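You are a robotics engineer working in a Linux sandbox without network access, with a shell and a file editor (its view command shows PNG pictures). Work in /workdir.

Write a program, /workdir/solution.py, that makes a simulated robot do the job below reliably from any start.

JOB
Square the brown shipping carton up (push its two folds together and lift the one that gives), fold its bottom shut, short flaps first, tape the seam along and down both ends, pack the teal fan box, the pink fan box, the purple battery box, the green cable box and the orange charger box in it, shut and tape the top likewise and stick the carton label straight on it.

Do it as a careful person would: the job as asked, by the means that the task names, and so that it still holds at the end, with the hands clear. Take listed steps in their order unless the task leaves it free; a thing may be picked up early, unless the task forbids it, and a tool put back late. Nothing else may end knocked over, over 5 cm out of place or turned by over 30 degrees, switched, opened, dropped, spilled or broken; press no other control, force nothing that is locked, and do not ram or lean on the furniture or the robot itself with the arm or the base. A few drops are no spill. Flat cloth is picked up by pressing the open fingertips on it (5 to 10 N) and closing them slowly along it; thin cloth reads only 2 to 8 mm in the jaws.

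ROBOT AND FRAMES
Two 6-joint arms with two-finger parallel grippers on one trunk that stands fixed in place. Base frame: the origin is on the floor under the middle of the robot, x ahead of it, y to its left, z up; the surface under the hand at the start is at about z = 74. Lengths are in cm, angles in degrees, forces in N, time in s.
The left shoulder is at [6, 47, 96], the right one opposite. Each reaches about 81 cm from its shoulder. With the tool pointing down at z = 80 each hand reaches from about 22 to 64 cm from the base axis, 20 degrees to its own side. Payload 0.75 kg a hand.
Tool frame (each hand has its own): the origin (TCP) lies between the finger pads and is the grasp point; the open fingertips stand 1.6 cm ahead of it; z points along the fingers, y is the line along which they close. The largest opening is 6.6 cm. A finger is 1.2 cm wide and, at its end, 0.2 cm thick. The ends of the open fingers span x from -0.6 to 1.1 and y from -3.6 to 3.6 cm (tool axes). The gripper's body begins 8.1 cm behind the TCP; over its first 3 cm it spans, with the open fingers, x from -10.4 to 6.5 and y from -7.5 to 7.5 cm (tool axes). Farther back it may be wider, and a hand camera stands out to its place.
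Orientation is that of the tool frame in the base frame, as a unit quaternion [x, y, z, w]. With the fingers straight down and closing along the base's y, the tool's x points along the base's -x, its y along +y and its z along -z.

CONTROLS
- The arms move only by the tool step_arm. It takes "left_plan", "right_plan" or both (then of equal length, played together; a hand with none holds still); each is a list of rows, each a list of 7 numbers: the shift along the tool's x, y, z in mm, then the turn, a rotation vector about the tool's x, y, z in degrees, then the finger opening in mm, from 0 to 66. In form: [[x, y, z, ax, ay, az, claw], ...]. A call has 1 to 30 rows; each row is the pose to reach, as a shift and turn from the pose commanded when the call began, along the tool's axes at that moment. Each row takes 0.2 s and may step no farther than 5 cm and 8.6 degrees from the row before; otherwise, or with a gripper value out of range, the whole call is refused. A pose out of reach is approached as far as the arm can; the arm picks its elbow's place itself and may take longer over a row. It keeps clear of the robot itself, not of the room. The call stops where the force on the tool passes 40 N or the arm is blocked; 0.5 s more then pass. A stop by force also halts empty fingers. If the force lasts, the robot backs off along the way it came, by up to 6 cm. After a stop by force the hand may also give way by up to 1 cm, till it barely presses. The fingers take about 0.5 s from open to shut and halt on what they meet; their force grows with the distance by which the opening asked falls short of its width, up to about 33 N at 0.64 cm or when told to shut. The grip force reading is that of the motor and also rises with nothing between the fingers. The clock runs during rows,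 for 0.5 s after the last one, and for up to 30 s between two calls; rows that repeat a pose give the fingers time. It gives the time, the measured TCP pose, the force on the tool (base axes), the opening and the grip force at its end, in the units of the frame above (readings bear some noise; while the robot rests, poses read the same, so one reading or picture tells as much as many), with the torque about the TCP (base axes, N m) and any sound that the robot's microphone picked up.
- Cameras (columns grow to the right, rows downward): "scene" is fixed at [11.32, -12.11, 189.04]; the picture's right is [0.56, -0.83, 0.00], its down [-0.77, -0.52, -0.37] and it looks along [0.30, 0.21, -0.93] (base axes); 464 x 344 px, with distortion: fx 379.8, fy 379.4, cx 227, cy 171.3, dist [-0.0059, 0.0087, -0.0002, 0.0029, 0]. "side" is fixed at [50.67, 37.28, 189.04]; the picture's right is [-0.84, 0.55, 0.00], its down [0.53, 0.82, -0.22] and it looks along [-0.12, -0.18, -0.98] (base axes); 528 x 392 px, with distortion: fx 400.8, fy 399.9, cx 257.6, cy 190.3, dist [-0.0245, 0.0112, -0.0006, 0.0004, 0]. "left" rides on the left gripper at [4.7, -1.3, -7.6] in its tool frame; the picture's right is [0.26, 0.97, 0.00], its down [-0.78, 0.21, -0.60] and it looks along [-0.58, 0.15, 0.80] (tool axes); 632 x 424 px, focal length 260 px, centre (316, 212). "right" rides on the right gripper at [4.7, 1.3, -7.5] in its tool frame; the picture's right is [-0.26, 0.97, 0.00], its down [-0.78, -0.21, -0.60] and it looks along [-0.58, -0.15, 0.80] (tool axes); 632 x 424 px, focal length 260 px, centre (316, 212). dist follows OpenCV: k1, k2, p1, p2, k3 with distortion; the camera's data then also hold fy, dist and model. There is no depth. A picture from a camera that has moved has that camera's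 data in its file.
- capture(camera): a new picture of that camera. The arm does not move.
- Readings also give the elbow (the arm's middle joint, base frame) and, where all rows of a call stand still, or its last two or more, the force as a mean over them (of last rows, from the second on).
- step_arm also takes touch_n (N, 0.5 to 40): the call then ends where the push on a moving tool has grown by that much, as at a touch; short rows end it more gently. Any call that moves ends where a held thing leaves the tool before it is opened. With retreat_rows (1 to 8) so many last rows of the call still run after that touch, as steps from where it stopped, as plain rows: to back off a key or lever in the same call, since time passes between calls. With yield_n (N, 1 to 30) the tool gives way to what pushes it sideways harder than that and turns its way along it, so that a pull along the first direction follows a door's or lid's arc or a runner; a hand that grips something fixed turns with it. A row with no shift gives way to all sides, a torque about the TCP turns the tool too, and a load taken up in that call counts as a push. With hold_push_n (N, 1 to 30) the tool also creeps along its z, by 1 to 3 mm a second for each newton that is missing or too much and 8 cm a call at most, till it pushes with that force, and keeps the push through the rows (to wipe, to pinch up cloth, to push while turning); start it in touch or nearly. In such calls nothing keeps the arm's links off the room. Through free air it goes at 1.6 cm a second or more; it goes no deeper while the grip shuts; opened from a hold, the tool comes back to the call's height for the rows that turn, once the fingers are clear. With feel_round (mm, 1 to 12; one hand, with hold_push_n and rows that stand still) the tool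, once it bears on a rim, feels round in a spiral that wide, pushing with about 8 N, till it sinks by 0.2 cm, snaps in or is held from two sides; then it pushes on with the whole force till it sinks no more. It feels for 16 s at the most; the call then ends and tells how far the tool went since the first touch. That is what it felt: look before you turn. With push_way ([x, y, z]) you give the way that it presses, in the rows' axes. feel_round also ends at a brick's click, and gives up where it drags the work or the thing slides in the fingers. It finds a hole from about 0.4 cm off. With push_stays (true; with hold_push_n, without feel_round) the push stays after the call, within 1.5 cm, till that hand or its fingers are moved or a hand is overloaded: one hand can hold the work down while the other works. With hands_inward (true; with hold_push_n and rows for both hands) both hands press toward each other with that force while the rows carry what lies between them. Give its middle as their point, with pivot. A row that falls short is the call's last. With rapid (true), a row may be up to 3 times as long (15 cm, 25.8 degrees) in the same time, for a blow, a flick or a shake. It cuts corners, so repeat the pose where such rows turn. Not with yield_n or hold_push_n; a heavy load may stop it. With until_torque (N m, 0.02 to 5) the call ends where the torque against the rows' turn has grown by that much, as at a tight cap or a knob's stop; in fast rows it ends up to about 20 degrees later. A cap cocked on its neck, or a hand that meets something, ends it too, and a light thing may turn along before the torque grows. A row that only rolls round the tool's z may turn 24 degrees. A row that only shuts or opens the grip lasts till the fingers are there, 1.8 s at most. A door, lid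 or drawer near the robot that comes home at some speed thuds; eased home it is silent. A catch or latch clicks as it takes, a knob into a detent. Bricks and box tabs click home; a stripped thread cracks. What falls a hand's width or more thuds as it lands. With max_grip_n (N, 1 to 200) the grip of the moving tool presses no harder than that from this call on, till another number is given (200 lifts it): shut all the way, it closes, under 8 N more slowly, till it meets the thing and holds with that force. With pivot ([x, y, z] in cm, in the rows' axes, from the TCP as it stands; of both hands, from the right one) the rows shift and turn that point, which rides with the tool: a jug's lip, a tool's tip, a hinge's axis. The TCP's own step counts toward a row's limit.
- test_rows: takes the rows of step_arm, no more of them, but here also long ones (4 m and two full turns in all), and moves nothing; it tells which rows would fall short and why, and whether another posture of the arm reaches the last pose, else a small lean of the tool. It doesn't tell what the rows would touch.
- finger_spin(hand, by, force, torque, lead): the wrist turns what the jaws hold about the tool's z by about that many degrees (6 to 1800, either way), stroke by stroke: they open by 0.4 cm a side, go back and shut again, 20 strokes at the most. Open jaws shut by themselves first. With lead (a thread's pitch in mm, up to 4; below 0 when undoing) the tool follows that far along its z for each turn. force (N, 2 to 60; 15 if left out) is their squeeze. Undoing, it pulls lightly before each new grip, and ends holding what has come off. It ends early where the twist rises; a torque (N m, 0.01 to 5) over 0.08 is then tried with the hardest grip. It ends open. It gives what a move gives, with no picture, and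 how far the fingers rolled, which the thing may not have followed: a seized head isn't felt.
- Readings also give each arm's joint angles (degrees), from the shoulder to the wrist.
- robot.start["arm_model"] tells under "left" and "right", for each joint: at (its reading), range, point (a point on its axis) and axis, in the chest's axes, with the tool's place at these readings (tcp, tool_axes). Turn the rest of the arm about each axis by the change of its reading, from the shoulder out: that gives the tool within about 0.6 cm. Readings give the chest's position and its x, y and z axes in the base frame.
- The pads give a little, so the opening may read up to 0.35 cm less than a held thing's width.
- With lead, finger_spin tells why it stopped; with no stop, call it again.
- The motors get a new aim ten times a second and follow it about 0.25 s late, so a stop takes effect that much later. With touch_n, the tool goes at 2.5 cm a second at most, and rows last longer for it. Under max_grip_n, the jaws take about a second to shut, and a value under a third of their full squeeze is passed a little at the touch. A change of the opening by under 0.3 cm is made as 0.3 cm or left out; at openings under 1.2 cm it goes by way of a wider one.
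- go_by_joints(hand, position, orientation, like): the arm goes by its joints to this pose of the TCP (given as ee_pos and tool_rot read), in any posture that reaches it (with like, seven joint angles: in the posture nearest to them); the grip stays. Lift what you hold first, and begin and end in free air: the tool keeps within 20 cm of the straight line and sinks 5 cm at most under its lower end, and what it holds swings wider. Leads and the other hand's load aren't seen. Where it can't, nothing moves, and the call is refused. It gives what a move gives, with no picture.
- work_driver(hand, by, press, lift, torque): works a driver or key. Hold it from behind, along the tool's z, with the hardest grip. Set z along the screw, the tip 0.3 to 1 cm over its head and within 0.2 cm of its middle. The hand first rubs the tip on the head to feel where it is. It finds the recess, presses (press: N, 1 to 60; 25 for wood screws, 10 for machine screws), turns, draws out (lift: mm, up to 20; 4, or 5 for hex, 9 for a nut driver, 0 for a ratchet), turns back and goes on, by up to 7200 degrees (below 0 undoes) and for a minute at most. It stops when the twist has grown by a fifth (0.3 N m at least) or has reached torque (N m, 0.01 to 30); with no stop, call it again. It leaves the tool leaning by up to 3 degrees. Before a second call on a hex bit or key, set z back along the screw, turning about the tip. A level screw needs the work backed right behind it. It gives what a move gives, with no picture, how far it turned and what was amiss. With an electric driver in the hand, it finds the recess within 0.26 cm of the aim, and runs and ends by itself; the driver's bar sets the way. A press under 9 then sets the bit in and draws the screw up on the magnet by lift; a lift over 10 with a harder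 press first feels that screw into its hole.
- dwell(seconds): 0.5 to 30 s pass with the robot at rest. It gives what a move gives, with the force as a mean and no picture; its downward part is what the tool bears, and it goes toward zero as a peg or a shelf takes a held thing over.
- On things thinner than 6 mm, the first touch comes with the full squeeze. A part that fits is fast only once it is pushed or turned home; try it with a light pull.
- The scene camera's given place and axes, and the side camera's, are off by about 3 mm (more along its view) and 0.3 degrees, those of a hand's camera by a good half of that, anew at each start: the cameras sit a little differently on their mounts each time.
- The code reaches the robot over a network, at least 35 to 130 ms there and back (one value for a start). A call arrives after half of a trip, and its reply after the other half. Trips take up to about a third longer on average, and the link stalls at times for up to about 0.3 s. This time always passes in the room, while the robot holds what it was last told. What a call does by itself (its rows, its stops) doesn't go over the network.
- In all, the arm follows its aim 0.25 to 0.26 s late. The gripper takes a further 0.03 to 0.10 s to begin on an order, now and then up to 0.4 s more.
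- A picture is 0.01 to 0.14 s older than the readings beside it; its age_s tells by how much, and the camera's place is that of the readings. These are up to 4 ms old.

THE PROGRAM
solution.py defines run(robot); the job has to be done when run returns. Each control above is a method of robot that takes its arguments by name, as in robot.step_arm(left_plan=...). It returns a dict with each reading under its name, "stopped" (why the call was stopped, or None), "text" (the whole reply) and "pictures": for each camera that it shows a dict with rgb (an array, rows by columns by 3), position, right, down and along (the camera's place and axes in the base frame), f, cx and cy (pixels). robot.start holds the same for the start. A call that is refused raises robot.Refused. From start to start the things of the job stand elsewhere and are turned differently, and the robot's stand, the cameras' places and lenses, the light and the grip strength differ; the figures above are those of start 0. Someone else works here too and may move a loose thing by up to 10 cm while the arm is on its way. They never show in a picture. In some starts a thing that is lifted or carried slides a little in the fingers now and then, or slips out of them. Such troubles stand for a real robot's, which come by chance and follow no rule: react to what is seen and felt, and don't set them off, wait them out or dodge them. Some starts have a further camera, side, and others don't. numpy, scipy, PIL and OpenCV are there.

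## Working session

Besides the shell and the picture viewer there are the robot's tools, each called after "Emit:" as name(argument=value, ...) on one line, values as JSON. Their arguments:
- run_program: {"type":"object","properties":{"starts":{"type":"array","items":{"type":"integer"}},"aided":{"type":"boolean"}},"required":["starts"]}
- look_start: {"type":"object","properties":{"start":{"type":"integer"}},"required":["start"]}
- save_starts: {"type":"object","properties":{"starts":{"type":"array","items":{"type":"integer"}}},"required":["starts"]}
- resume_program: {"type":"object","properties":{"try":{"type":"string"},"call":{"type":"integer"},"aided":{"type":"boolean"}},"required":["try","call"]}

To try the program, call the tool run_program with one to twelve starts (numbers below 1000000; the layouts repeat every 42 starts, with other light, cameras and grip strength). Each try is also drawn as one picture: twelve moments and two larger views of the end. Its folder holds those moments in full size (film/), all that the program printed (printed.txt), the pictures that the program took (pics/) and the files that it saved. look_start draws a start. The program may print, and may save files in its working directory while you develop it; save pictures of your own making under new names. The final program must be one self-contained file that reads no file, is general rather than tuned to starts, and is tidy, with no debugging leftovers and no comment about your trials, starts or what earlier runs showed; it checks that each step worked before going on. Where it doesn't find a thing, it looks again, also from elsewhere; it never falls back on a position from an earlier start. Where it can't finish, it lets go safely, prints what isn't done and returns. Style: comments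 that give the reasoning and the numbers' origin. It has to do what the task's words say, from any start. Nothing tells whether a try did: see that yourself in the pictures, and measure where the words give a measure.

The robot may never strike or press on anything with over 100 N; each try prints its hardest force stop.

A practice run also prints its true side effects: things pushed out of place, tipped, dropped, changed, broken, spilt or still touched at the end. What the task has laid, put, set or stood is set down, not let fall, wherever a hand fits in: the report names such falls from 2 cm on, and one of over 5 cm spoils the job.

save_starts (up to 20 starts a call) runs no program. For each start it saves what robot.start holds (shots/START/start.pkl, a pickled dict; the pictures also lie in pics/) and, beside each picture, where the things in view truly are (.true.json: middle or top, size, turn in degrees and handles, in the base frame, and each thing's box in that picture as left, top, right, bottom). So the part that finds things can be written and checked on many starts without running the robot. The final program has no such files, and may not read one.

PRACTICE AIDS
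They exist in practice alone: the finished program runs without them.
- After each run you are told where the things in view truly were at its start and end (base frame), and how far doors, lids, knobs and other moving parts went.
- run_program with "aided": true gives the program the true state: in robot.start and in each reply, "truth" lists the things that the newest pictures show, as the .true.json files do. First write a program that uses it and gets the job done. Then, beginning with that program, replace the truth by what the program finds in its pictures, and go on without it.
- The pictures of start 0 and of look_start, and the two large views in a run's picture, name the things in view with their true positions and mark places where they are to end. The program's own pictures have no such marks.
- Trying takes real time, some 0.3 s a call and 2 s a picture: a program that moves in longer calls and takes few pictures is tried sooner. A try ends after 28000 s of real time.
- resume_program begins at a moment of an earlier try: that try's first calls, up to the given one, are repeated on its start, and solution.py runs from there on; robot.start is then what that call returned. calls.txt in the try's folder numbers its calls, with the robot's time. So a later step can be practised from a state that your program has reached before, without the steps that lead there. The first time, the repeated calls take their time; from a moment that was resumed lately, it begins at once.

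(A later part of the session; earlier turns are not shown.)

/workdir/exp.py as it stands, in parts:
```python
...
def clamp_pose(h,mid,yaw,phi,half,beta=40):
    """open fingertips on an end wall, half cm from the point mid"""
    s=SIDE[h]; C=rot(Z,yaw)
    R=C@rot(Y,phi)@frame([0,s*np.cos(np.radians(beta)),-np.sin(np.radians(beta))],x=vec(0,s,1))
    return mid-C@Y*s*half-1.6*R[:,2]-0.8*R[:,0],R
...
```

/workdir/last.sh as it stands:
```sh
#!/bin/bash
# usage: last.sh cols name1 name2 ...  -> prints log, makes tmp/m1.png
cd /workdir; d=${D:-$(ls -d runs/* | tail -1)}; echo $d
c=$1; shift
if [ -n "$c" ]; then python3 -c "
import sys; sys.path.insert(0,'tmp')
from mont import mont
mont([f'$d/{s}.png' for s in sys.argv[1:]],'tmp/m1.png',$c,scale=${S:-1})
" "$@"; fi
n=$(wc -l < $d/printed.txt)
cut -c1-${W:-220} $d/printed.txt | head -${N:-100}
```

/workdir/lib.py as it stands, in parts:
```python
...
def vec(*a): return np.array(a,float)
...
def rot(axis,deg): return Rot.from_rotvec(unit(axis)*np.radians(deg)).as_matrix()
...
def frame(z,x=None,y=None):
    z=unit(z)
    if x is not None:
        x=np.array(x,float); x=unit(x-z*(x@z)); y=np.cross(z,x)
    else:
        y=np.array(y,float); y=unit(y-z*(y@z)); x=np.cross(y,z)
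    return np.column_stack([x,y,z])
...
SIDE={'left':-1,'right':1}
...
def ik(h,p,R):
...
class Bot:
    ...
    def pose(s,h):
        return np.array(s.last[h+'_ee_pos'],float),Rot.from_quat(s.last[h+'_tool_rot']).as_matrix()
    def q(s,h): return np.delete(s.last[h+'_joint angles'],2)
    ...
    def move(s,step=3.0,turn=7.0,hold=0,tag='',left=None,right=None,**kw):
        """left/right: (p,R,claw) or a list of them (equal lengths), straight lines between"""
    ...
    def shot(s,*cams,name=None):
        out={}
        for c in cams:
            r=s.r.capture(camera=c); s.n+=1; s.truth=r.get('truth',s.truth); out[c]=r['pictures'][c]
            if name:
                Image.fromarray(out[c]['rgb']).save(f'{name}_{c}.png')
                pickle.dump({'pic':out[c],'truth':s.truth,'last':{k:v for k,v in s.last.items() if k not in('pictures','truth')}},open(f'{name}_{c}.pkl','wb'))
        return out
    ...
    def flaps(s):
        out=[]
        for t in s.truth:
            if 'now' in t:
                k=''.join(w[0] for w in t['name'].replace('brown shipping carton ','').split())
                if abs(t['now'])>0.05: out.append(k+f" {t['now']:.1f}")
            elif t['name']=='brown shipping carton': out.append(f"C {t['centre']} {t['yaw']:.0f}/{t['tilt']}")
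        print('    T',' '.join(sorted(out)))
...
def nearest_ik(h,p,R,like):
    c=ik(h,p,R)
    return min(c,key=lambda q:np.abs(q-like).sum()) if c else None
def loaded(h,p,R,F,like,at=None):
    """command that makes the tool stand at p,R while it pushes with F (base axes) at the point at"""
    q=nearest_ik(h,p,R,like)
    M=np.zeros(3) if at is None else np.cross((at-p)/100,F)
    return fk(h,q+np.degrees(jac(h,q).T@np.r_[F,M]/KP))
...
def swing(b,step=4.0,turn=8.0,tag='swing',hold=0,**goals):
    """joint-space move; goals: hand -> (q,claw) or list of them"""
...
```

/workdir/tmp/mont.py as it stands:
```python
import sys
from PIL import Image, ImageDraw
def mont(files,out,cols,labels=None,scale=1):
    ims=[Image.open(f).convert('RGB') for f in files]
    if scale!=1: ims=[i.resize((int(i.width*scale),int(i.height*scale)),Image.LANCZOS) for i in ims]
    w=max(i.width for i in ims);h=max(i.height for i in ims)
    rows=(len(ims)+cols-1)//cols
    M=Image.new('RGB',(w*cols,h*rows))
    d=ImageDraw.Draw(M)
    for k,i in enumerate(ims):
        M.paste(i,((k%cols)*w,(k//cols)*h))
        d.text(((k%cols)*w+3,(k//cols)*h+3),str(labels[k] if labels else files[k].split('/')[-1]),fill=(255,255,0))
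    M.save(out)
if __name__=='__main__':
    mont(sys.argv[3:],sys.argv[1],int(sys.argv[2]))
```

View /workdir/tmp/m1.png

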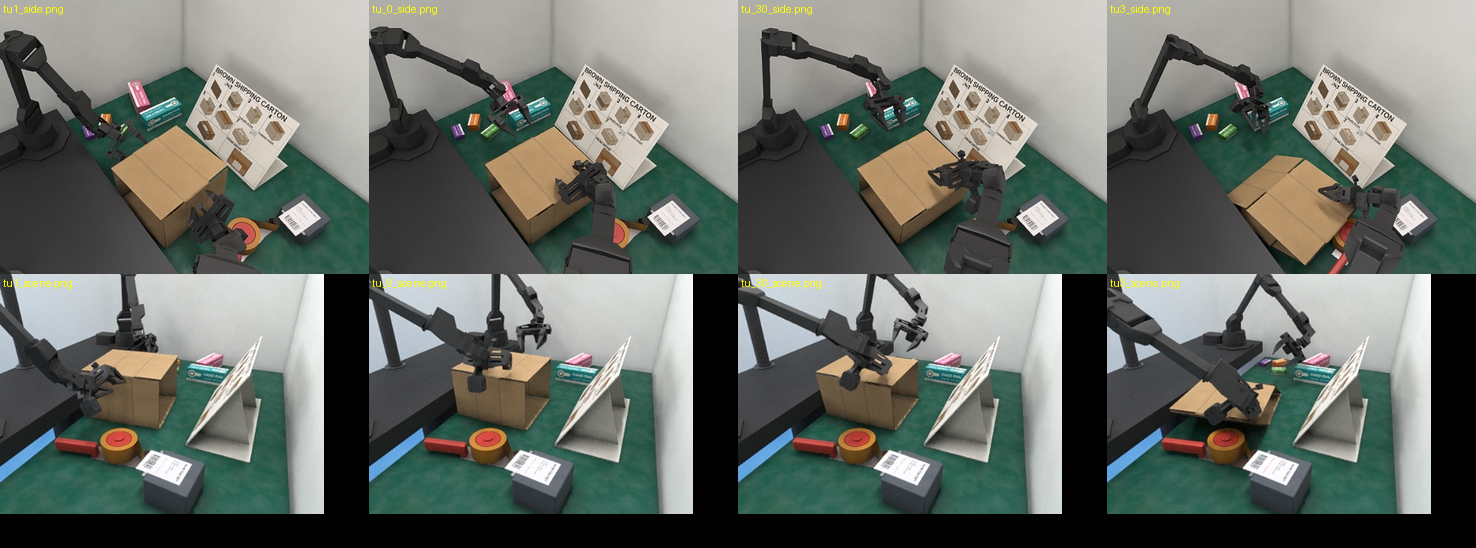

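```bash
cd /workdir; cat > solution.py <<'E'
import sys
sys.path.insert(0,'/workdir')
from exp import *
def run(robot):
    b=Bot(robot)
    centre=vec(33.2,0,83.3); yaw=5; grip=vec(0,0,2.5); phi0=-40
    def at(c,yw,a,f=7,half=12.8):
        m=c+rot(Z,yw)@rot(Y,a)@grip
        return {h:(*loaded(h,*clamp_pose(h,m,yw,phi0+a,half),rot(Z,yw)@Y*SIDE[h]*f,ik(h,*clamp_pose(h,m,yw,phi0+a,half))[0]),66) for h in SIDE}
    b.cmd={h:clamp_pose(h,centre+grip,yaw,phi0,12.9) for h in SIDE}
    b.move(**at(centre,yaw,0,20,12.0),step=0.5,hold=1)
    b.shot('scene','left','right',name='a'); b.flaps()
    for k in range(1,5):
        b.move(**at(centre+Z*k,yaw,0,20,12.0),step=0.5,hold=1)
        b.shot('scene'); b.flaps()
    b.shot('scene','left','right',name='b'); b.flaps()
E
```

```text
(no output)
```

Emit:
resume_program(try="021_start13", call=76, aided=true)

```text
start 13: the program ran to its end; ended at 105 s after 15 calls; force stops 0; side effects: set carton right is still touched; set carton left is still touched; set carton left bottom is still touched; picture: runs/022_start13/film.png
truly, at the start (base frame, cm): brown shipping carton middle [31.7, 21.4, 74.2], turned -85.0 degrees; teal fan box middle [54.3, 35.9, 77.3], turned 176.0 degrees; brown shipping carton inside top [27.3, 21.0, 83.3], turned -85.0 degrees; pink fan box middle [52.5, 50.7, 77.3], turned -108.0 degrees; purple battery box middle [24.6, 47.3, 75.2], turned 79.0 degrees; green cable box middle [35.6, 38.8, 75.2], turned -166.0 degrees; orange charger box middle [32.9, 48.0, 75.7], turned -128.0 degrees; carton label middle [59.6, -34.6, 81.5], turned -96.0 degrees; brown shipping carton back wall middle [33.1, 3.4, 75.2], turned to 178.0 degrees (shut 90.0, open 0.0); brown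 shipping carton back bottom flap middle [23.5, 2.7, 75.2], turned to 0.0 degrees (shut 90.0, open 0.0); brown shipping carton right wall middle [33.4, -0.1, 74.5], turned to 2.0 degrees (shut 90.0, open 0.0); brown shipping carton right bottom flap middle [24.2, -0.8, 74.5], turned to -0.0 degrees (shut 90.0, open 0.0); brown shipping carton back top flap middle [42.7, 4.2, 75.2], turned to 0.0 degrees (shut 90.0, open 0.0); brown shipping carton right top flap middle [42.6, 0.7, 74.5], turned to -0.0 degrees (shut 90.0, open 0.0); brown shipping carton front bottom flap middle [22.1, 20.6, 74.2], turned to 0.0 degrees (shut 90.0, open 0.0); brown shipping carton left wall middle [31.4, 24.9, 74.9], turned to 2.0 degrees (shut 90.0, open 0.0)
truly, at the end (base frame, cm): brown shipping carton middle [34.8, -1.8, 79.7], turned -95.0 degrees; teal fan box middle [54.7, 35.8, 77.3], turned 177.0 degrees; brown shipping carton inside top [30.0, -5.4, 87.9], turned -95.0 degrees; pink fan box middle [52.5, 50.7, 77.3], turned -108.0 degrees; purple battery box middle [24.6, 47.3, 75.2], turned 79.0 degrees; green cable box middle [35.6, 38.8, 75.2], turned -166.0 degrees; orange charger box middle [32.9, 48.0, 75.7], turned -128.0 degrees; carton label middle [59.6, -34.6, 81.5], turned -96.0 degrees; brown shipping carton left bottom flap middle [26.6, 12.1, 94.1], turned to -0.2 degrees (shut 90.0, open 0.0); brown shipping carton left wall middle [35.8, 11.4, 94.1], turned to 128.0 degrees (shut 90.0, open 0.0); brown shipping carton right wall middle [34.0, -11.4, 83.2], turned to 128.0 degrees (shut 90.0, open 0.0); brown shipping carton right bottom flap middle [24.8, -10.6, 83.2], turned to -0.0 degrees (shut 90.0, open 0.0); brown shipping carton right top flap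 middle [43.2, -12.1, 83.2], turned to -0.0 degrees (shut 90.0, open 0.0); brown shipping carton back bottom flap middle [25.5, 2.5, 97.6], turned to -0.0 degrees (shut 90.0, open 0.0); brown shipping carton back wall middle [35.1, 1.8, 97.6], turned to 52.0 degrees (shut 90.0, open 0.0); brown shipping carton left top flap middle [45.0, 10.6, 94.1], turned to 0.0 degrees (shut 90.0, open 0.0)
truly, parts that move: brown shipping carton back wall turns from 90 (shut) to 0 (open) degrees: 178 at the start, 50.9 to 178 on the way, 52 at the end; brown shipping carton back bottom flap turns from 90 (shut) to 0 (open) degrees: 0 at the start, 0 to 0 on the way, -0 at the end; brown shipping carton right wall turns from 90 (shut) to 0 (open) degrees: 2 at the start, 2 to 129.1 on the way, 128 at the end; brown shipping carton right bottom flap turns from 90 (shut) to 0 (open) degrees: -0 at the start, -0 to -0 on the way, -0 at the end; brown shipping carton back top flap turns from 90 (shut) to 0 (open) degrees: 0 at the start, 0 to 0 on the way, 0 at the end; brown shipping carton right top flap turns from 90 (shut) to 0 (open) degrees: -0 at the start, -0 to -0 on the way, -0 at the end; brown shipping carton front bottom flap turns from 90 (shut) to 0 (open) degrees: 0 at the start, 0 to 0.1 on the way, 0.1 at the end; brown shipping carton left wall turns from 90 (shut) to 0 (open) degrees: 2 at the start, 2 to 129.1 on the way, 128 at the end
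#1  L p[31.8 13.9 86.3] e[1.7 2.8 -1.1] r[3 1 4] F[-3 24 2] op 6.6/0 R p[34.0 -13.8 86.7] e[2.4 -3.0 -0.4] r[-2 -1 -4] F[-1 -23 2] op 6.6/0
    T C [34.6, -1.4, 78.7] -93/21 bw 55.2 lbf -0.9 lw 124.8 rw 124.8
#5  L p[30.2 11.8 87.6] e[0.2 0.6 -0.8] r[1 0 1] F[0 2 -5] op 6.6/0 R p[31.6 -11.3 87.7] e[0.1 -0.5 -0.4] r[-1 0 -1] F[-0 -2 -4] op 6.6/0
    T C [35.3, -1.7, 79.5] -97/25 bw 50.9 fbf 0.1 lbf -0.9 lw 129.1 rw 129.1
#7  L p[30.1 11.8 88.6] e[0.0 0.5 -0.8] r[1 0 0] F[0 1 -5] op 6.6/0 R p[31.6 -11.4 88.7] e[0.1 -0.5 -0.4] r[-1 0 -0] F[1 -0 -4] op 6.6/0
    T C [35.3, -1.7, 79.7] -97/26 bw 51.2 fbf 0.1 lbf -0.8 lw 128.8 rw 128.8
#9  L p[30.1 11.8 89.6] e[-0.0 0.5 -0.8] r[1 0 0] F[0 1 -4] op 6.6/0 R p[31.6 -11.3 89.6] e[0.1 -0.5 -0.4] r[-1 0 -1] F[0 -1 -3] op 6.6/0
    T C [34.9, -1.7, 79.7] -95/26 bw 51.4 lbf -0.2 lw 128.6 rw 128.6
#11  L p[30.0 11.9 90.6] e[-0.1 0.6 -0.8] r[1 0 0] F[-0 2 -4] op 6.6/0 R p[31.5 -11.4 90.7] e[-0.0 -0.5 -0.4] r[-1 0 -0] F[0 -2 -3] op 6.6/0
    T C [34.8, -1.8, 79.7] -95/26 bw 52.1 lbf -0.2 lw 127.9 rw 127.9
    T C [34.8, -1.8, 79.7] -95/26 bw 52.0 lbf -0.2 lw 128.0 rw 128.0
```

```bash
cd /workdir; N=0 S=0.8 ./last.sh 3 a_left a_right a_scene b_left b_right b_scene
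```

```text
runs/022_start13
```

View /workdir/tmp/m1.png

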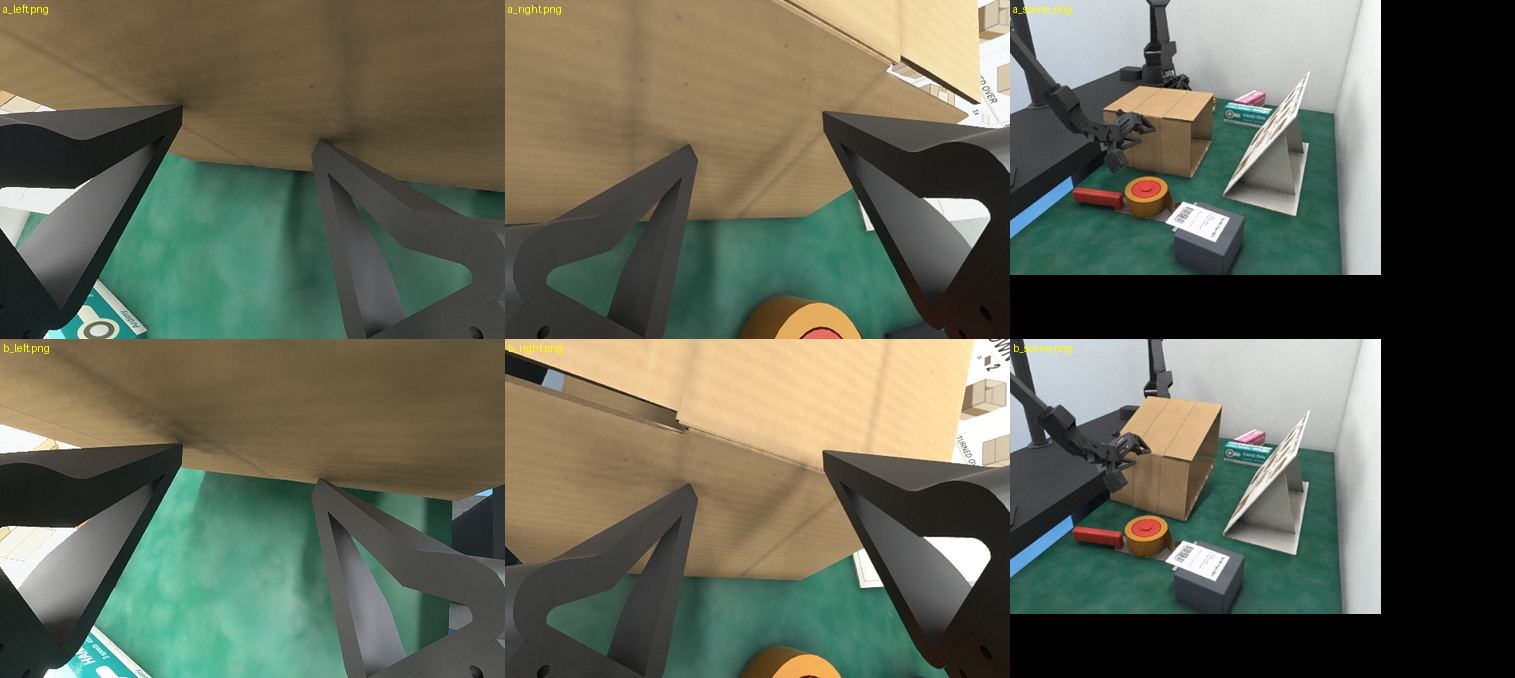

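```bash
cd /workdir; cat lib.py; cat exp.py; cat solution.py; cat last.sh; ls runs
```

```text
import numpy as np, time, json, pickle
from scipy.spatial.transform import Rotation as Rot
from PIL import Image
np.set_printoptions(precision=2,suppress=True,linewidth=200)
X,Y,Z=np.eye(3)
def vec(*a): return np.array(a,float)
def unit(v):
    v=np.array(v,float); return v/np.linalg.norm(v)
def rot(axis,deg): return Rot.from_rotvec(unit(axis)*np.radians(deg)).as_matrix()
def rotvec(R): return np.degrees(Rot.from_matrix(R).as_rotvec())
def frame(z,x=None,y=None):
    z=unit(z)
    if x is not None:
        x=np.array(x,float); x=unit(x-z*(x@z)); y=np.cross(z,x)
    else:
        y=np.array(y,float); y=unit(y-z*(y@z)); x=np.cross(y,z)
    return np.column_stack([x,y,z])
DOWN=frame(-Z,y=Y)
SIDE={'left':-1,'right':1}
LIM=np.array([[-175,175],[-104,70],[2,178],[-175,175],[-105,126],[-175,175]],float)
RC=np.column_stack([-Z,Y,X])
UP,UPOFF,FORE,HAND=30.594,11.31,30.0,20.0
def shoulder(h): return vec(6,-47*SIDE[h],96)
def fk(h,q,all=False):
    s=SIDE[h]
    R=rot(Z,s*q[0]); e=shoulder(h)+R@rot(Y,q[1]+UPOFF)@Z*UP
    R=R@rot(Y,q[1]+q[2]-90); w=e+R@X*FORE
    R=R@rot(X,s*q[3])@rot(Y,q[4])@rot(X,s*q[5])
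    if all: return e,w,w+R@X*HAND,R@RC
    return w+R@X*HAND,R@RC
def ik(h,p,R):
    s=SIDE[h]; w=np.array(p)-R[:,2]*HAND-shoulder(h)
    r=np.hypot(w[0],w[1]); d=np.hypot(r,w[2])
    if d>=UP+FORE or d<5: return []
    psi=np.degrees(np.arctan2(w[1],w[0]))
    up=np.arctan2(w[2],r)+np.arccos((UP**2+d*d-FORE**2)/(2*UP*d))
    q1=90-np.degrees(up)-UPOFF
    fp=np.degrees(np.arctan2(w[2]-UP*np.sin(up),r-UP*np.cos(up)))
    q2=90-q1-fp
    M=(rot(Z,psi)@rot(Y,-fp)).T@R@RC.T
    b=np.degrees(np.arccos(np.clip(M[0,0],-1,1)))
    a=np.degrees(np.arctan2(M[1,0],-M[2,0])); c=np.degrees(np.arctan2(M[0,1],M[0,2]))
    wrap=lambda x:(x+180)%360-180
    return [vec(s*psi,q1,q2,s*a,b,s*c),vec(s*psi,q1,q2,s*wrap(a+180),-b,s*wrap(c+180))]
def margin(q): return float(np.min(np.minimum(q-LIM[:,0],LIM[:,1]-q)))
def cam_axes(h):
    s=SIDE[h]
    C=np.column_stack([[-0.26*s,0.97,0],[-0.78,-0.21*s,-0.6],[-0.58,-0.15*s,0.8]])
    u,_,vt=np.linalg.svd(C); return u@vt, vec(4.7,1.3*s,-7.55)
def look_pose(h,cam,target,down=X,pix=(316,110)):
    C,o=cam_axes(h)
    ray=unit([pix[0]-316,pix[1]-212,260])
    R=frame(np.array(target,float)-cam,y=down)@frame(ray,y=Y).T@C.T
    return np.array(cam,float)-R@o,R
def interp(a,b,t):
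    return a[0]+(b[0]-a[0])*t, a[1]@Rot.from_rotvec(Rot.from_matrix(a[1].T@b[1]).as_rotvec()*t).as_matrix()
class Bot:
    def __init__(s,robot):
        s.r=robot; s.last=robot.start; s.cmd={}; s.claw={}; s.n=0; s.truth=robot.start.get('truth',[])
        if 'left_ee_pos' not in s.last: s.last=robot.dwell(seconds=0.5); s.n+=1
        for h in SIDE:
            s.cmd[h]=s.pose(h); s.claw[h]=s.last[h+'_opening']*10
            if s.last[h+'_grasp_force']>5 : s.claw[h]=0
    def pose(s,h):
        return np.array(s.last[h+'_ee_pos'],float),Rot.from_quat(s.last[h+'_tool_rot']).as_matrix()
    def q(s,h): return np.delete(s.last[h+'_joint angles'],2)
    def force(s,h): return np.array(s.last[h+'_ft_force'])
    quiet=False
    def report(s,hands,tag=''):
        with open('log.pkl','ab') as fh: pickle.dump({'n':s.n,'tag':tag,'hands':list(hands),'cmd':dict(s.cmd),'last':{k:v for k,v in s.last.items() if k not in('pictures','truth','text')}},fh)
        if s.quiet and not s.last['stopped']: return
        f=lambda v,n=1:' '.join(f'{x:.{n}f}' for x in v)
        out=f"#{s.n} {tag}"
        for h in hands:
            q,Q=s.pose(h); p,R=s.cmd[h]
            out+=f" {h[0].upper()} p[{f(q)}] e[{f(q-p)}] r[{f(rotvec(Q@R.T),0)}] F[{f(s.force(h),0)}] op {s.last[h+'_opening']:.1f}/{s.last[h+'_grasp_force']:.0f}"
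        print(out+(' STOP' if s.last['stopped'] else ''))
    def play(s,paths,tag='',sync=False,**kw):
        """paths: hand -> list of (p,R,claw), one per row"""
        n=max(len(v) for v in paths.values())
        for k in range(0,n,30):
            plans={};ends={}
            for h,path in paths.items():
                path=(list(path)+[path[-1]]*n)[:n][k:k+30]
                p0,R0=s.cmd[h]
                plans[h+'_plan']=[[*map(float,R0.T@(p-p0)*10),*map(float,rotvec(R0.T@R)),float(c)] for p,R,c in path]
                ends[h]=path[-1]
            s.last=s.r.step_arm(**plans,**kw); s.n+=1
            s.truth=s.last.get('truth',s.truth)
            for h,(p,R,c) in ends.items(): s.cmd[h]=(np.array(p,float),R); s.claw[h]=c
            s.report(paths,tag)
            extra=[k for k in s.last if k not in KNOWN and k!='stops so far' and not k.endswith("tool's z of")]
            if extra: print('   ',{k:str(s.last[k])[:90] for k in extra})
            for h in paths:
                if s.last['stopped'] or sync or any(k.startswith(h+' hand out of reach') for k in s.last): s.cmd[h]=s.pose(h)
            if s.last['stopped']: break
        return s.last
    def move(s,step=3.0,turn=7.0,hold=0,tag='',left=None,right=None,**kw):
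        """left/right: (p,R,claw) or a list of them (equal lengths), straight lines between"""
        goals={h:(g if isinstance(g,list) else [g]) for h,g in (('left',left),('right',right)) if g is not None}
        paths={h:[] for h in goals}; cur={h:(*s.cmd[h],s.claw[h]) for h in goals}
        for i in range(max(len(g) for g in goals.values())):
            nxt={}
            n=1
            for h,g in goals.items():
                w=g[min(i,len(g)-1)]; w=tuple(w)+(None,)*(3-len(w))
                nxt[h]=tuple(cur[h][j] if w[j] is None else (np.array(w[j],float) if j<2 else w[j]) for j in range(3))
                n=max(n,int(np.ceil(np.linalg.norm(nxt[h][0]-cur[h][0])/step-1e-6)),int(np.ceil(np.linalg.norm(rotvec(cur[h][1].T@nxt[h][1]))/turn-1e-6)))
            for h in goals:
                paths[h]+=[(*interp(cur[h],nxt[h],k/n),nxt[h][2]) for k in range(1,n+1)]
            cur=nxt
        for h in paths: paths[h]+=[paths[h][-1]]*hold
        return s.play(paths,tag,**kw)
    def grip(s,h,c,**kw):
        return s.play({h:[(*s.cmd[h],c)]},'grip',**kw)
    def joints(s,h,p,R,like=None):
        kw={} if like is None else {'like':[float(v) for v in np.insert(like,2,0)]}
        s.last=s.r.go_by_joints(hand=h,position=[float(v) for v in p],orientation=[float(v) for v in Rot.from_matrix(R).as_quat()],**kw); s.n+=1
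        s.cmd[h]=(np.array(p,float),R); s.report([h],'joints')
    def dwell(s,t):
        s.last=s.r.dwell(seconds=t); s.n+=1; s.truth=s.last.get('truth',s.truth); s.report(SIDE,'dwell')
    def shot(s,*cams,name=None):
        out={}
        for c in cams:
            r=s.r.capture(camera=c); s.n+=1; s.truth=r.get('truth',s.truth); out[c]=r['pictures'][c]
            if name:
                Image.fromarray(out[c]['rgb']).save(f'{name}_{c}.png')
                pickle.dump({'pic':out[c],'truth':s.truth,'last':{k:v for k,v in s.last.items() if k not in('pictures','truth')}},open(f'{name}_{c}.pkl','wb'))
        return out
    def thing(s,name):
        for t in s.truth:
            if t['name'].endswith(name): return t
    def show(s,*names):
        for t in s.truth:
            if any(n in t['name'] for n in names):
                print('    T',t['name'].replace('brown shipping ',''),{k:v for k,v in t.items() if k not in('name','moves','shut_open','box','size')})
    def flaps(s):
        out=[]
        for t in s.truth:
            if 'now' in t:
                k=''.join(w[0] for w in t['name'].replace('brown shipping carton ','').split())
                if abs(t['now'])>0.05: out.append(k+f" {t['now']:.1f}")
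            elif t['name']=='brown shipping carton': out.append(f"C {t['centre']} {t['yaw']:.0f}/{t['tilt']}")
        print('    T',' '.join(sorted(out)))
    def angle(s):
        for n in ('left wall','right wall','back wall'):
            w=s.thing(n)
            if w: return 180-w['now'] if n[0]=='b' else w['now']
KNOWN={'stopped','text','clock','chest position','chest axes','truth','pictures'}|{h+'_'+k for h in SIDE for k in('ee_pos','tool_rot','ft_force','moment','opening','grasp_force','joint angles','elbow','mean force')}
def project(pic,P):
    d=np.atleast_2d(P)-pic['position']
    z=d@pic['along']; x=d@pic['right']/z; y=d@pic['down']/z
    if 'dist' in pic:
        k1,k2,p1,p2,k3=pic['dist']; r=x*x+y*y; g=1+r*(k1+r*(k2+r*k3))
        x,y=x*g+2*p1*x*y+p2*(r+2*x*x),y*g+p1*(r+2*y*y)+2*p2*x*y
    return np.column_stack([pic['f']*x+pic['cx'],pic.get('fy',pic['f'])*y+pic['cy']])
def ray(pic,u,v):
    x=(u-pic['cx'])/pic['f']; y=(v-pic['cy'])/pic.get('fy',pic['f'])
    return unit(x*np.array(pic['right'])+y*np.array(pic['down'])+np.array(pic['along']))
def on_plane(pic,u,v,z):
    d=ray(pic,u,v); return pic['position']+d*(z-pic['position'][2])/d[2]
def rectify(pic,o,a,b,na,nb,res):
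    import cv2
    i,j=np.meshgrid(np.arange(na),np.arange(nb))
    P=o+i.reshape(-1,1)*res*a+j.reshape(-1,1)*res*b
    uv=project(pic,P).astype(np.float32).reshape(nb,na,2)
    return cv2.remap(pic['rgb'],uv[...,0],uv[...,1],cv2.INTER_CUBIC)
def jac(h,q):
    s=SIDE[h]; e,w,p,Rt=fk(h,q,True)
    R=rot(Z,s*q[0]); side=R@Y; Rf=R@rot(Y,q[1]+q[2]-90); Rw=Rf@rot(X,s*q[3])
    ax=[s*Z,side,side,s*(Rf@X),Rw@Y,s*Rt[:,2]]; pt=[shoulder(h),shoulder(h),e,w,w,w]
    return np.array([np.r_[np.cross(a,(p-o)/100),a] for a,o in zip(ax,pt)]).T
def servo(b,want,free=None,n=3,gain=0.9,push=None,**kw):
    """bring the measured pose to want (hand -> (p,R,claw)); free: hand -> axis left alone"""
    for k in range(n):
        g={}
        for h in want:
            p,R=b.pose(h); pc,Rc=b.cmd[h]
            e=want[h][0]-p
            if free and h in free:
                for a in np.atleast_2d(free[h]): e=e-a*(e@a)
            if push and h in push: e=e+push[h]/gain
            g[h]=(pc+gain*e,Rot.from_rotvec(np.radians(gain*rotvec(want[h][1]@R.T))).as_matrix()@Rc,want[h][2] if len(want[h])>2 else None)
        b.move(**g,step=kw.pop('step',0.6) if 0 else kw.get('step',0.6),**{k:v for k,v in kw.items() if k!='step'})
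        if b.last['stopped']: break

KP=vec(77,265,260,44,96,10)
def nearest_ik(h,p,R,like):
    c=ik(h,p,R)
    return min(c,key=lambda q:np.abs(q-like).sum()) if c else None
def loaded(h,p,R,F,like,at=None):
    """command that makes the tool stand at p,R while it pushes with F (base axes) at the point at"""
    q=nearest_ik(h,p,R,like)
    M=np.zeros(3) if at is None else np.cross((at-p)/100,F)
    return fk(h,q+np.degrees(jac(h,q).T@np.r_[F,M]/KP))
def rows_ok(a,b,step,turn):
    return np.linalg.norm(a[0]-b[0])<=step and np.linalg.norm(rotvec(a[1].T@b[1]))<=turn
def swing(b,step=4.0,turn=8.0,tag='swing',hold=0,**goals):
    """joint-space move; goals: hand -> (q,claw) or list of them"""
    goals={h:(g if isinstance(g,list) else [g]) for h,g in goals.items()}
    cur={h:nearest_ik(h,*b.cmd[h],b.q(h)) for h in goals}
    cur={h:(b.q(h) if q is None else q) for h,q in cur.items()}
    paths={h:[] for h in goals}
    for i in range(max(map(len,goals.values()))):
        nxt={h:g[min(i,len(g)-1)] for h,g in goals.items()}
        n=1
        while True:
            seg={h:[fk(h,cur[h]+(nxt[h][0]-cur[h])*k/n) for k in range(n+1)] for h in goals}
            if all(rows_ok(s[k],s[k+1],step,turn) for s in seg.values() for k in range(n)) and all(np.abs(nxt[h][0]-cur[h]).max()/n<=14 for h in goals): break
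            n+=1
        for h in goals: paths[h]+=[(*w,nxt[h][1]) for w in seg[h][1:]]; cur[h]=nxt[h][0]
    for h in paths: paths[h]+=[paths[h][-1]]*hold
    return b.play(paths,tag)
from lib import *
def gun_pose(roller,phi,head=90,ug=-8.5):
    """tool pose for the in-line gun: roller centre, handle elevation phi, nose heading head"""
    f=rot(Z,head)@X; c,s=np.cos(np.radians(phi)),np.sin(np.radians(phi))
    u=f*c-Z*s; v=f*s+Z*c
    return np.array(roller,float)-(14.1-ug)*u+3.2*v, frame(u,y=v)
def take_gun(b):
    b.move(right=([32,-22,92],DOWN,66))
    b.shot('side'); g=b.thing('gun'); G=rot(Z,g['yaw']); c=np.array(g['centre']); c[2]=0
    R=G@DOWN
    p=c+G@vec(-8.5,-1.8,76.9)
    b.move(right=(p+vec(0,0,8),R,56))
    b.move(right=(p,R,56),step=1.2)
    b.grip('right',0)
    L=23.5
    def arc(a): return p+G@vec(L-L*np.cos(np.radians(a)),0,L*np.sin(np.radians(a)))
    b.play({'right':[(arc(a),R,0) for a in np.linspace(0,50,11)[1:]]+[(arc(50),G@rot(Y,-t)@DOWN,0) for t in np.linspace(0,40,9)[1:]]})
    b.shot('side','right',name='inline'); b.show('gun')
    b.move(right=(arc(50)+vec(0,0,10),R),turn=5)
    b.shot('side','right',name='up'); b.show('gun')
def clamp_pose(h,mid,yaw,phi,half,beta=40):
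    """open fingertips on an end wall, half cm from the point mid"""
    s=SIDE[h]; C=rot(Z,yaw)
    R=C@rot(Y,phi)@frame([0,s*np.cos(np.radians(beta)),-np.sin(np.radians(beta))],x=vec(0,s,1))
    return mid-C@Y*s*half-1.6*R[:,2]-0.8*R[:,0],R
def tumble(b,centre,yaw,grip,to,yaw2,rise,phi0=-40,name='tu'):
    """quarter turn, near side up. grip: clamp point relative to the centre (carton axes)"""
    C=rot(Z,yaw); mid=centre+C@grip
    up={h:clamp_pose(h,mid+vec(0,0,8),yaw,phi0,18) for h in SIDE}
    swing(b,**{h:(ik(h,*up[h])[0],66) for h in SIDE})
    b.move(**{h:(*clamp_pose(h,mid,yaw,phi0,16),66) for h in SIDE},step=2)
    b.move(**{h:(*clamp_pose(h,mid,yaw,phi0,12.9),66) for h in SIDE},step=0.8)
    def at(c,yw,a,f=7,half=12.8):
        m=c+rot(Z,yw)@rot(Y,a)@grip
        return {h:(*loaded(h,*clamp_pose(h,m,yw,phi0+a,half),rot(Z,yw)@Y*SIDE[h]*f,ik(h,*clamp_pose(h,m,yw,phi0+a,half))[0]),66) for h in SIDE}
    b.move(**at(centre,yaw,0,10,11.8),step=0.5,hold=1)
    tip={h:b.pose(h)[0]+b.pose(h)[1]@vec(0.8,0,1.6) for h in SIDE}
    half=(tip['left']-tip['right'])@C@Y/2; centre=centre+C@Y*(((tip['left']+tip['right'])/2-mid)@C@Y); print('half',half,centre)
    at0=at; at=lambda c,yw,a,f=10,d=0: at0(c,yw,a,f,half+d)
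    b.shot('scene','side',name=name+'0'); b.flaps()
    b.move(**at(centre+vec(0,0,3),yaw,0),step=0.7); b.shot('scene','side',name=name+'1'); b.flaps()
    b.move(**at(vec(to[0],to[1],centre[2]+3),yaw2,0),step=1); b.shot('scene'); b.flaps()
    for a0 in (0,30,60):
        way=[at(vec(to[0],to[1],74+rise(a)+2),yaw2,a) for a in np.linspace(a0,a0+30,7)[1:]]
        b.move(**{h:[w[h] for w in way] for h in SIDE},step=1.5,turn=5)
        b.shot('scene','side',name=name+f'_{a0}'); b.flaps()
    b.move(**at(to-vec(0,0,0.2),yaw2,90),step=0.5,hold=1)
    b.move(**at(to,yaw2,90,0,0.7),step=0.5)
    b.move(**at(to,yaw2,90,0,5),step=1.5)
    b.shot('scene','side',name=name+'3'); b.flaps()
import sys
sys.path.insert(0,'/workdir')
from exp import *
def run(robot):
    b=Bot(robot)
    centre=vec(33.2,0,83.3); yaw=5; grip=vec(0,0,2.5); phi0=-40
    def at(c,yw,a,f=7,half=12.8):
        m=c+rot(Z,yw)@rot(Y,a)@grip
        return {h:(*loaded(h,*clamp_pose(h,m,yw,phi0+a,half),rot(Z,yw)@Y*SIDE[h]*f,ik(h,*clamp_pose(h,m,yw,phi0+a,half))[0]),66) for h in SIDE}
    b.cmd={h:clamp_pose(h,centre+grip,yaw,phi0,12.9) for h in SIDE}
    b.move(**at(centre,yaw,0,20,12.0),step=0.5,hold=1)
    b.shot('scene','left','right',name='a'); b.flaps()
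    for k in range(1,5):
        b.move(**at(centre+Z*k,yaw,0,20,12.0),step=0.5,hold=1)
        b.shot('scene'); b.flaps()
    b.shot('scene','left','right',name='b'); b.flaps()
#!/bin/bash
# usage: last.sh cols name1 name2 ...  -> prints log, makes tmp/m1.png
cd /workdir; d=${D:-$(ls -d runs/* | tail -1)}; echo $d
c=$1; shift
if [ -n "$c" ]; then python3 -c "
import sys; sys.path.insert(0,'tmp')
from mont import mont
mont([f'$d/{s}.png' for s in sys.argv[1:]],'tmp/m1.png',$c,scale=${S:-1})
" "$@"; fi
n=$(wc -l < $d/printed.txt)
cut -c1-${W:-220} $d/printed.txt | head -${N:-100}
004_start0
006_start0
007_start0
008_start0
009_start0
010_start0
011_start0
012_start14
013_start13
014_start13
015_start13
016_start13
017_start13
018_start13
019_start13
020_start13
021_start13
022_start13
```

View /workdir/start0/pics/000_side.png

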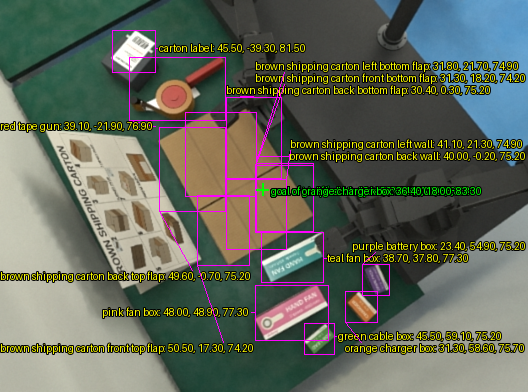

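```bash
cd /workdir; cat >> exp.py <<'EOF'

def flap_pose(h,centre,yaw,pitch,skew=0,back=0,tilt=25,up=4.5,deep=2.5):
    """tool pinching the end flap that faces the robot while the tube lies (pitch 0); pitch 90: it stands"""
    s=-SIDE[h]; C=rot(Z,yaw)@rot(Y,pitch); S=rot(X,skew)
    p=centre+C@(vec(-14+deep,s*12.3,0)+S@vec(0,0,up))
    R=C@S@frame(rot(Y,tilt)@X,y=Y)
    return p-back*R[:,2],R
def low(pitch):
    a=np.radians(pitch); return 14.05*np.sin(a)+9.1*np.cos(a)
EOF
cat > solution.py <<'EOF'
import sys
sys.path.insert(0,'/workdir')
from exp import *
def run(robot):
    b=Bot(robot)
    centre=vec(33.2,0,83.1); yaw=5; sk=9.5
    b.move(**{h:(b.pose(h)[0]+vec(0,-SIDE[h]*3,8),None,0) for h in SIDE})
    P=lambda c,yw,pit,**k:{h:flap_pose(h,c,yw,pit,**k) for h in SIDE}
    pre=P(centre+vec(0,0,6),yaw,0,skew=sk,back=9)
    for h in SIDE: print(b.q(h),ik(h,*pre[h]))
    swing(b,**{h:(nearest_ik(h,*pre[h],b.q(h)),55) for h in SIDE})
    b.move(**P(centre,yaw,0,skew=sk,back=7),step=2)
    b.shot('scene','left','right',name='a'); b.flaps()
    b.move(**P(centre,yaw,0,skew=sk),step=1)
    b.move(**{h:(None,None,0) for h in SIDE},hold=3)
    b.shot('scene','left','right',name='b'); b.flaps()
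    b.move(**P(centre+Z*2,yaw,0),step=0.6,turn=3)
    b.shot('scene'); b.flaps()
    for a0 in (0,30,60):
        way=[P(vec(33.2,0,74+low(a)+1.5),yaw*(1-a/90),a) for a in np.linspace(a0,a0+30,7)[1:]]
        b.move(**{h:[w[h] for w in way] for h in SIDE},step=2,turn=5)
        b.shot('scene','side',name=f'c{a0}'); b.flaps()
    b.move(**P(vec(33.2,0,88),0,90),step=0.5,hold=1)
    b.move(**{h:(None,None,40) for h in SIDE},hold=2)
    b.move(**P(vec(33.2,0,88),0,90,back=6),step=1.5)
    b.shot('scene','side',name='d'); b.flaps()
EOF
python3 -c "
from exp import *
for a in (0,30,60,90):
  for h in SIDE: print(a,h,ik(h,*flap_pose(h,vec(33.2,0,74+low(a)+1.5),0,a)))
for h in SIDE: print(ik(h,*flap_pose(h,vec(33.2,0,89),5,0,skew=9.5,back=9)))
"
```

```text
0 left [array([ 94.  ,  22.  , 121.17, -71.42,  72.52, 141.18]), array([ 94.  ,  22.  , 121.17, 108.58, -72.52, -38.82])]
0 right [array([ 94.  ,  22.  , 121.17, -71.42,  72.52, 141.18]), array([ 94.  ,  22.  , 121.17, 108.58, -72.52, -38.82])]
30 left [array([ 76.99,   2.11, 106.  , -37.12,  67.83,  90.18]), array([ 76.99,   2.11, 106.  , 142.88, -67.83, -89.82])]
30 right [array([ 76.99,   2.11, 106.  , -37.12,  67.83,  90.18]), array([ 76.99,   2.11, 106.  , 142.88, -67.83, -89.82])]
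60 left [array([55.78, 11.72, 77.91, -4.14, 87.56, 55.85]), array([  55.78,   11.72,   77.91,  175.86,  -87.56, -124.15])]
60 right [array([55.78, 11.72, 77.91, -4.14, 87.56, 55.85]), array([  55.78,   11.72,   77.91,  175.86,  -87.56, -124.15])]
90 left [array([ 40.83,  38.15,  45.55,  17.7 , 114.66,  45.66]), array([  40.83,   38.15,   45.55, -162.3 , -114.66, -134.34])]
90 right [array([ 40.83,  38.15,  45.55,  17.7 , 114.66,  45.66]), array([  40.83,   38.15,   45.55, -162.3 , -114.66, -134.34])]
[array([105.44,  22.27,  99.87, -56.01,  95.83, 118.97]), array([105.44,  22.27,  99.87, 123.99, -95.83, -61.03])]
[array([107.64,   3.47, 128.48, -66.18,  79.53, 142.  ]), array([107.64,   3.47, 128.48, 113.82, -79.53, -38.  ])]
```

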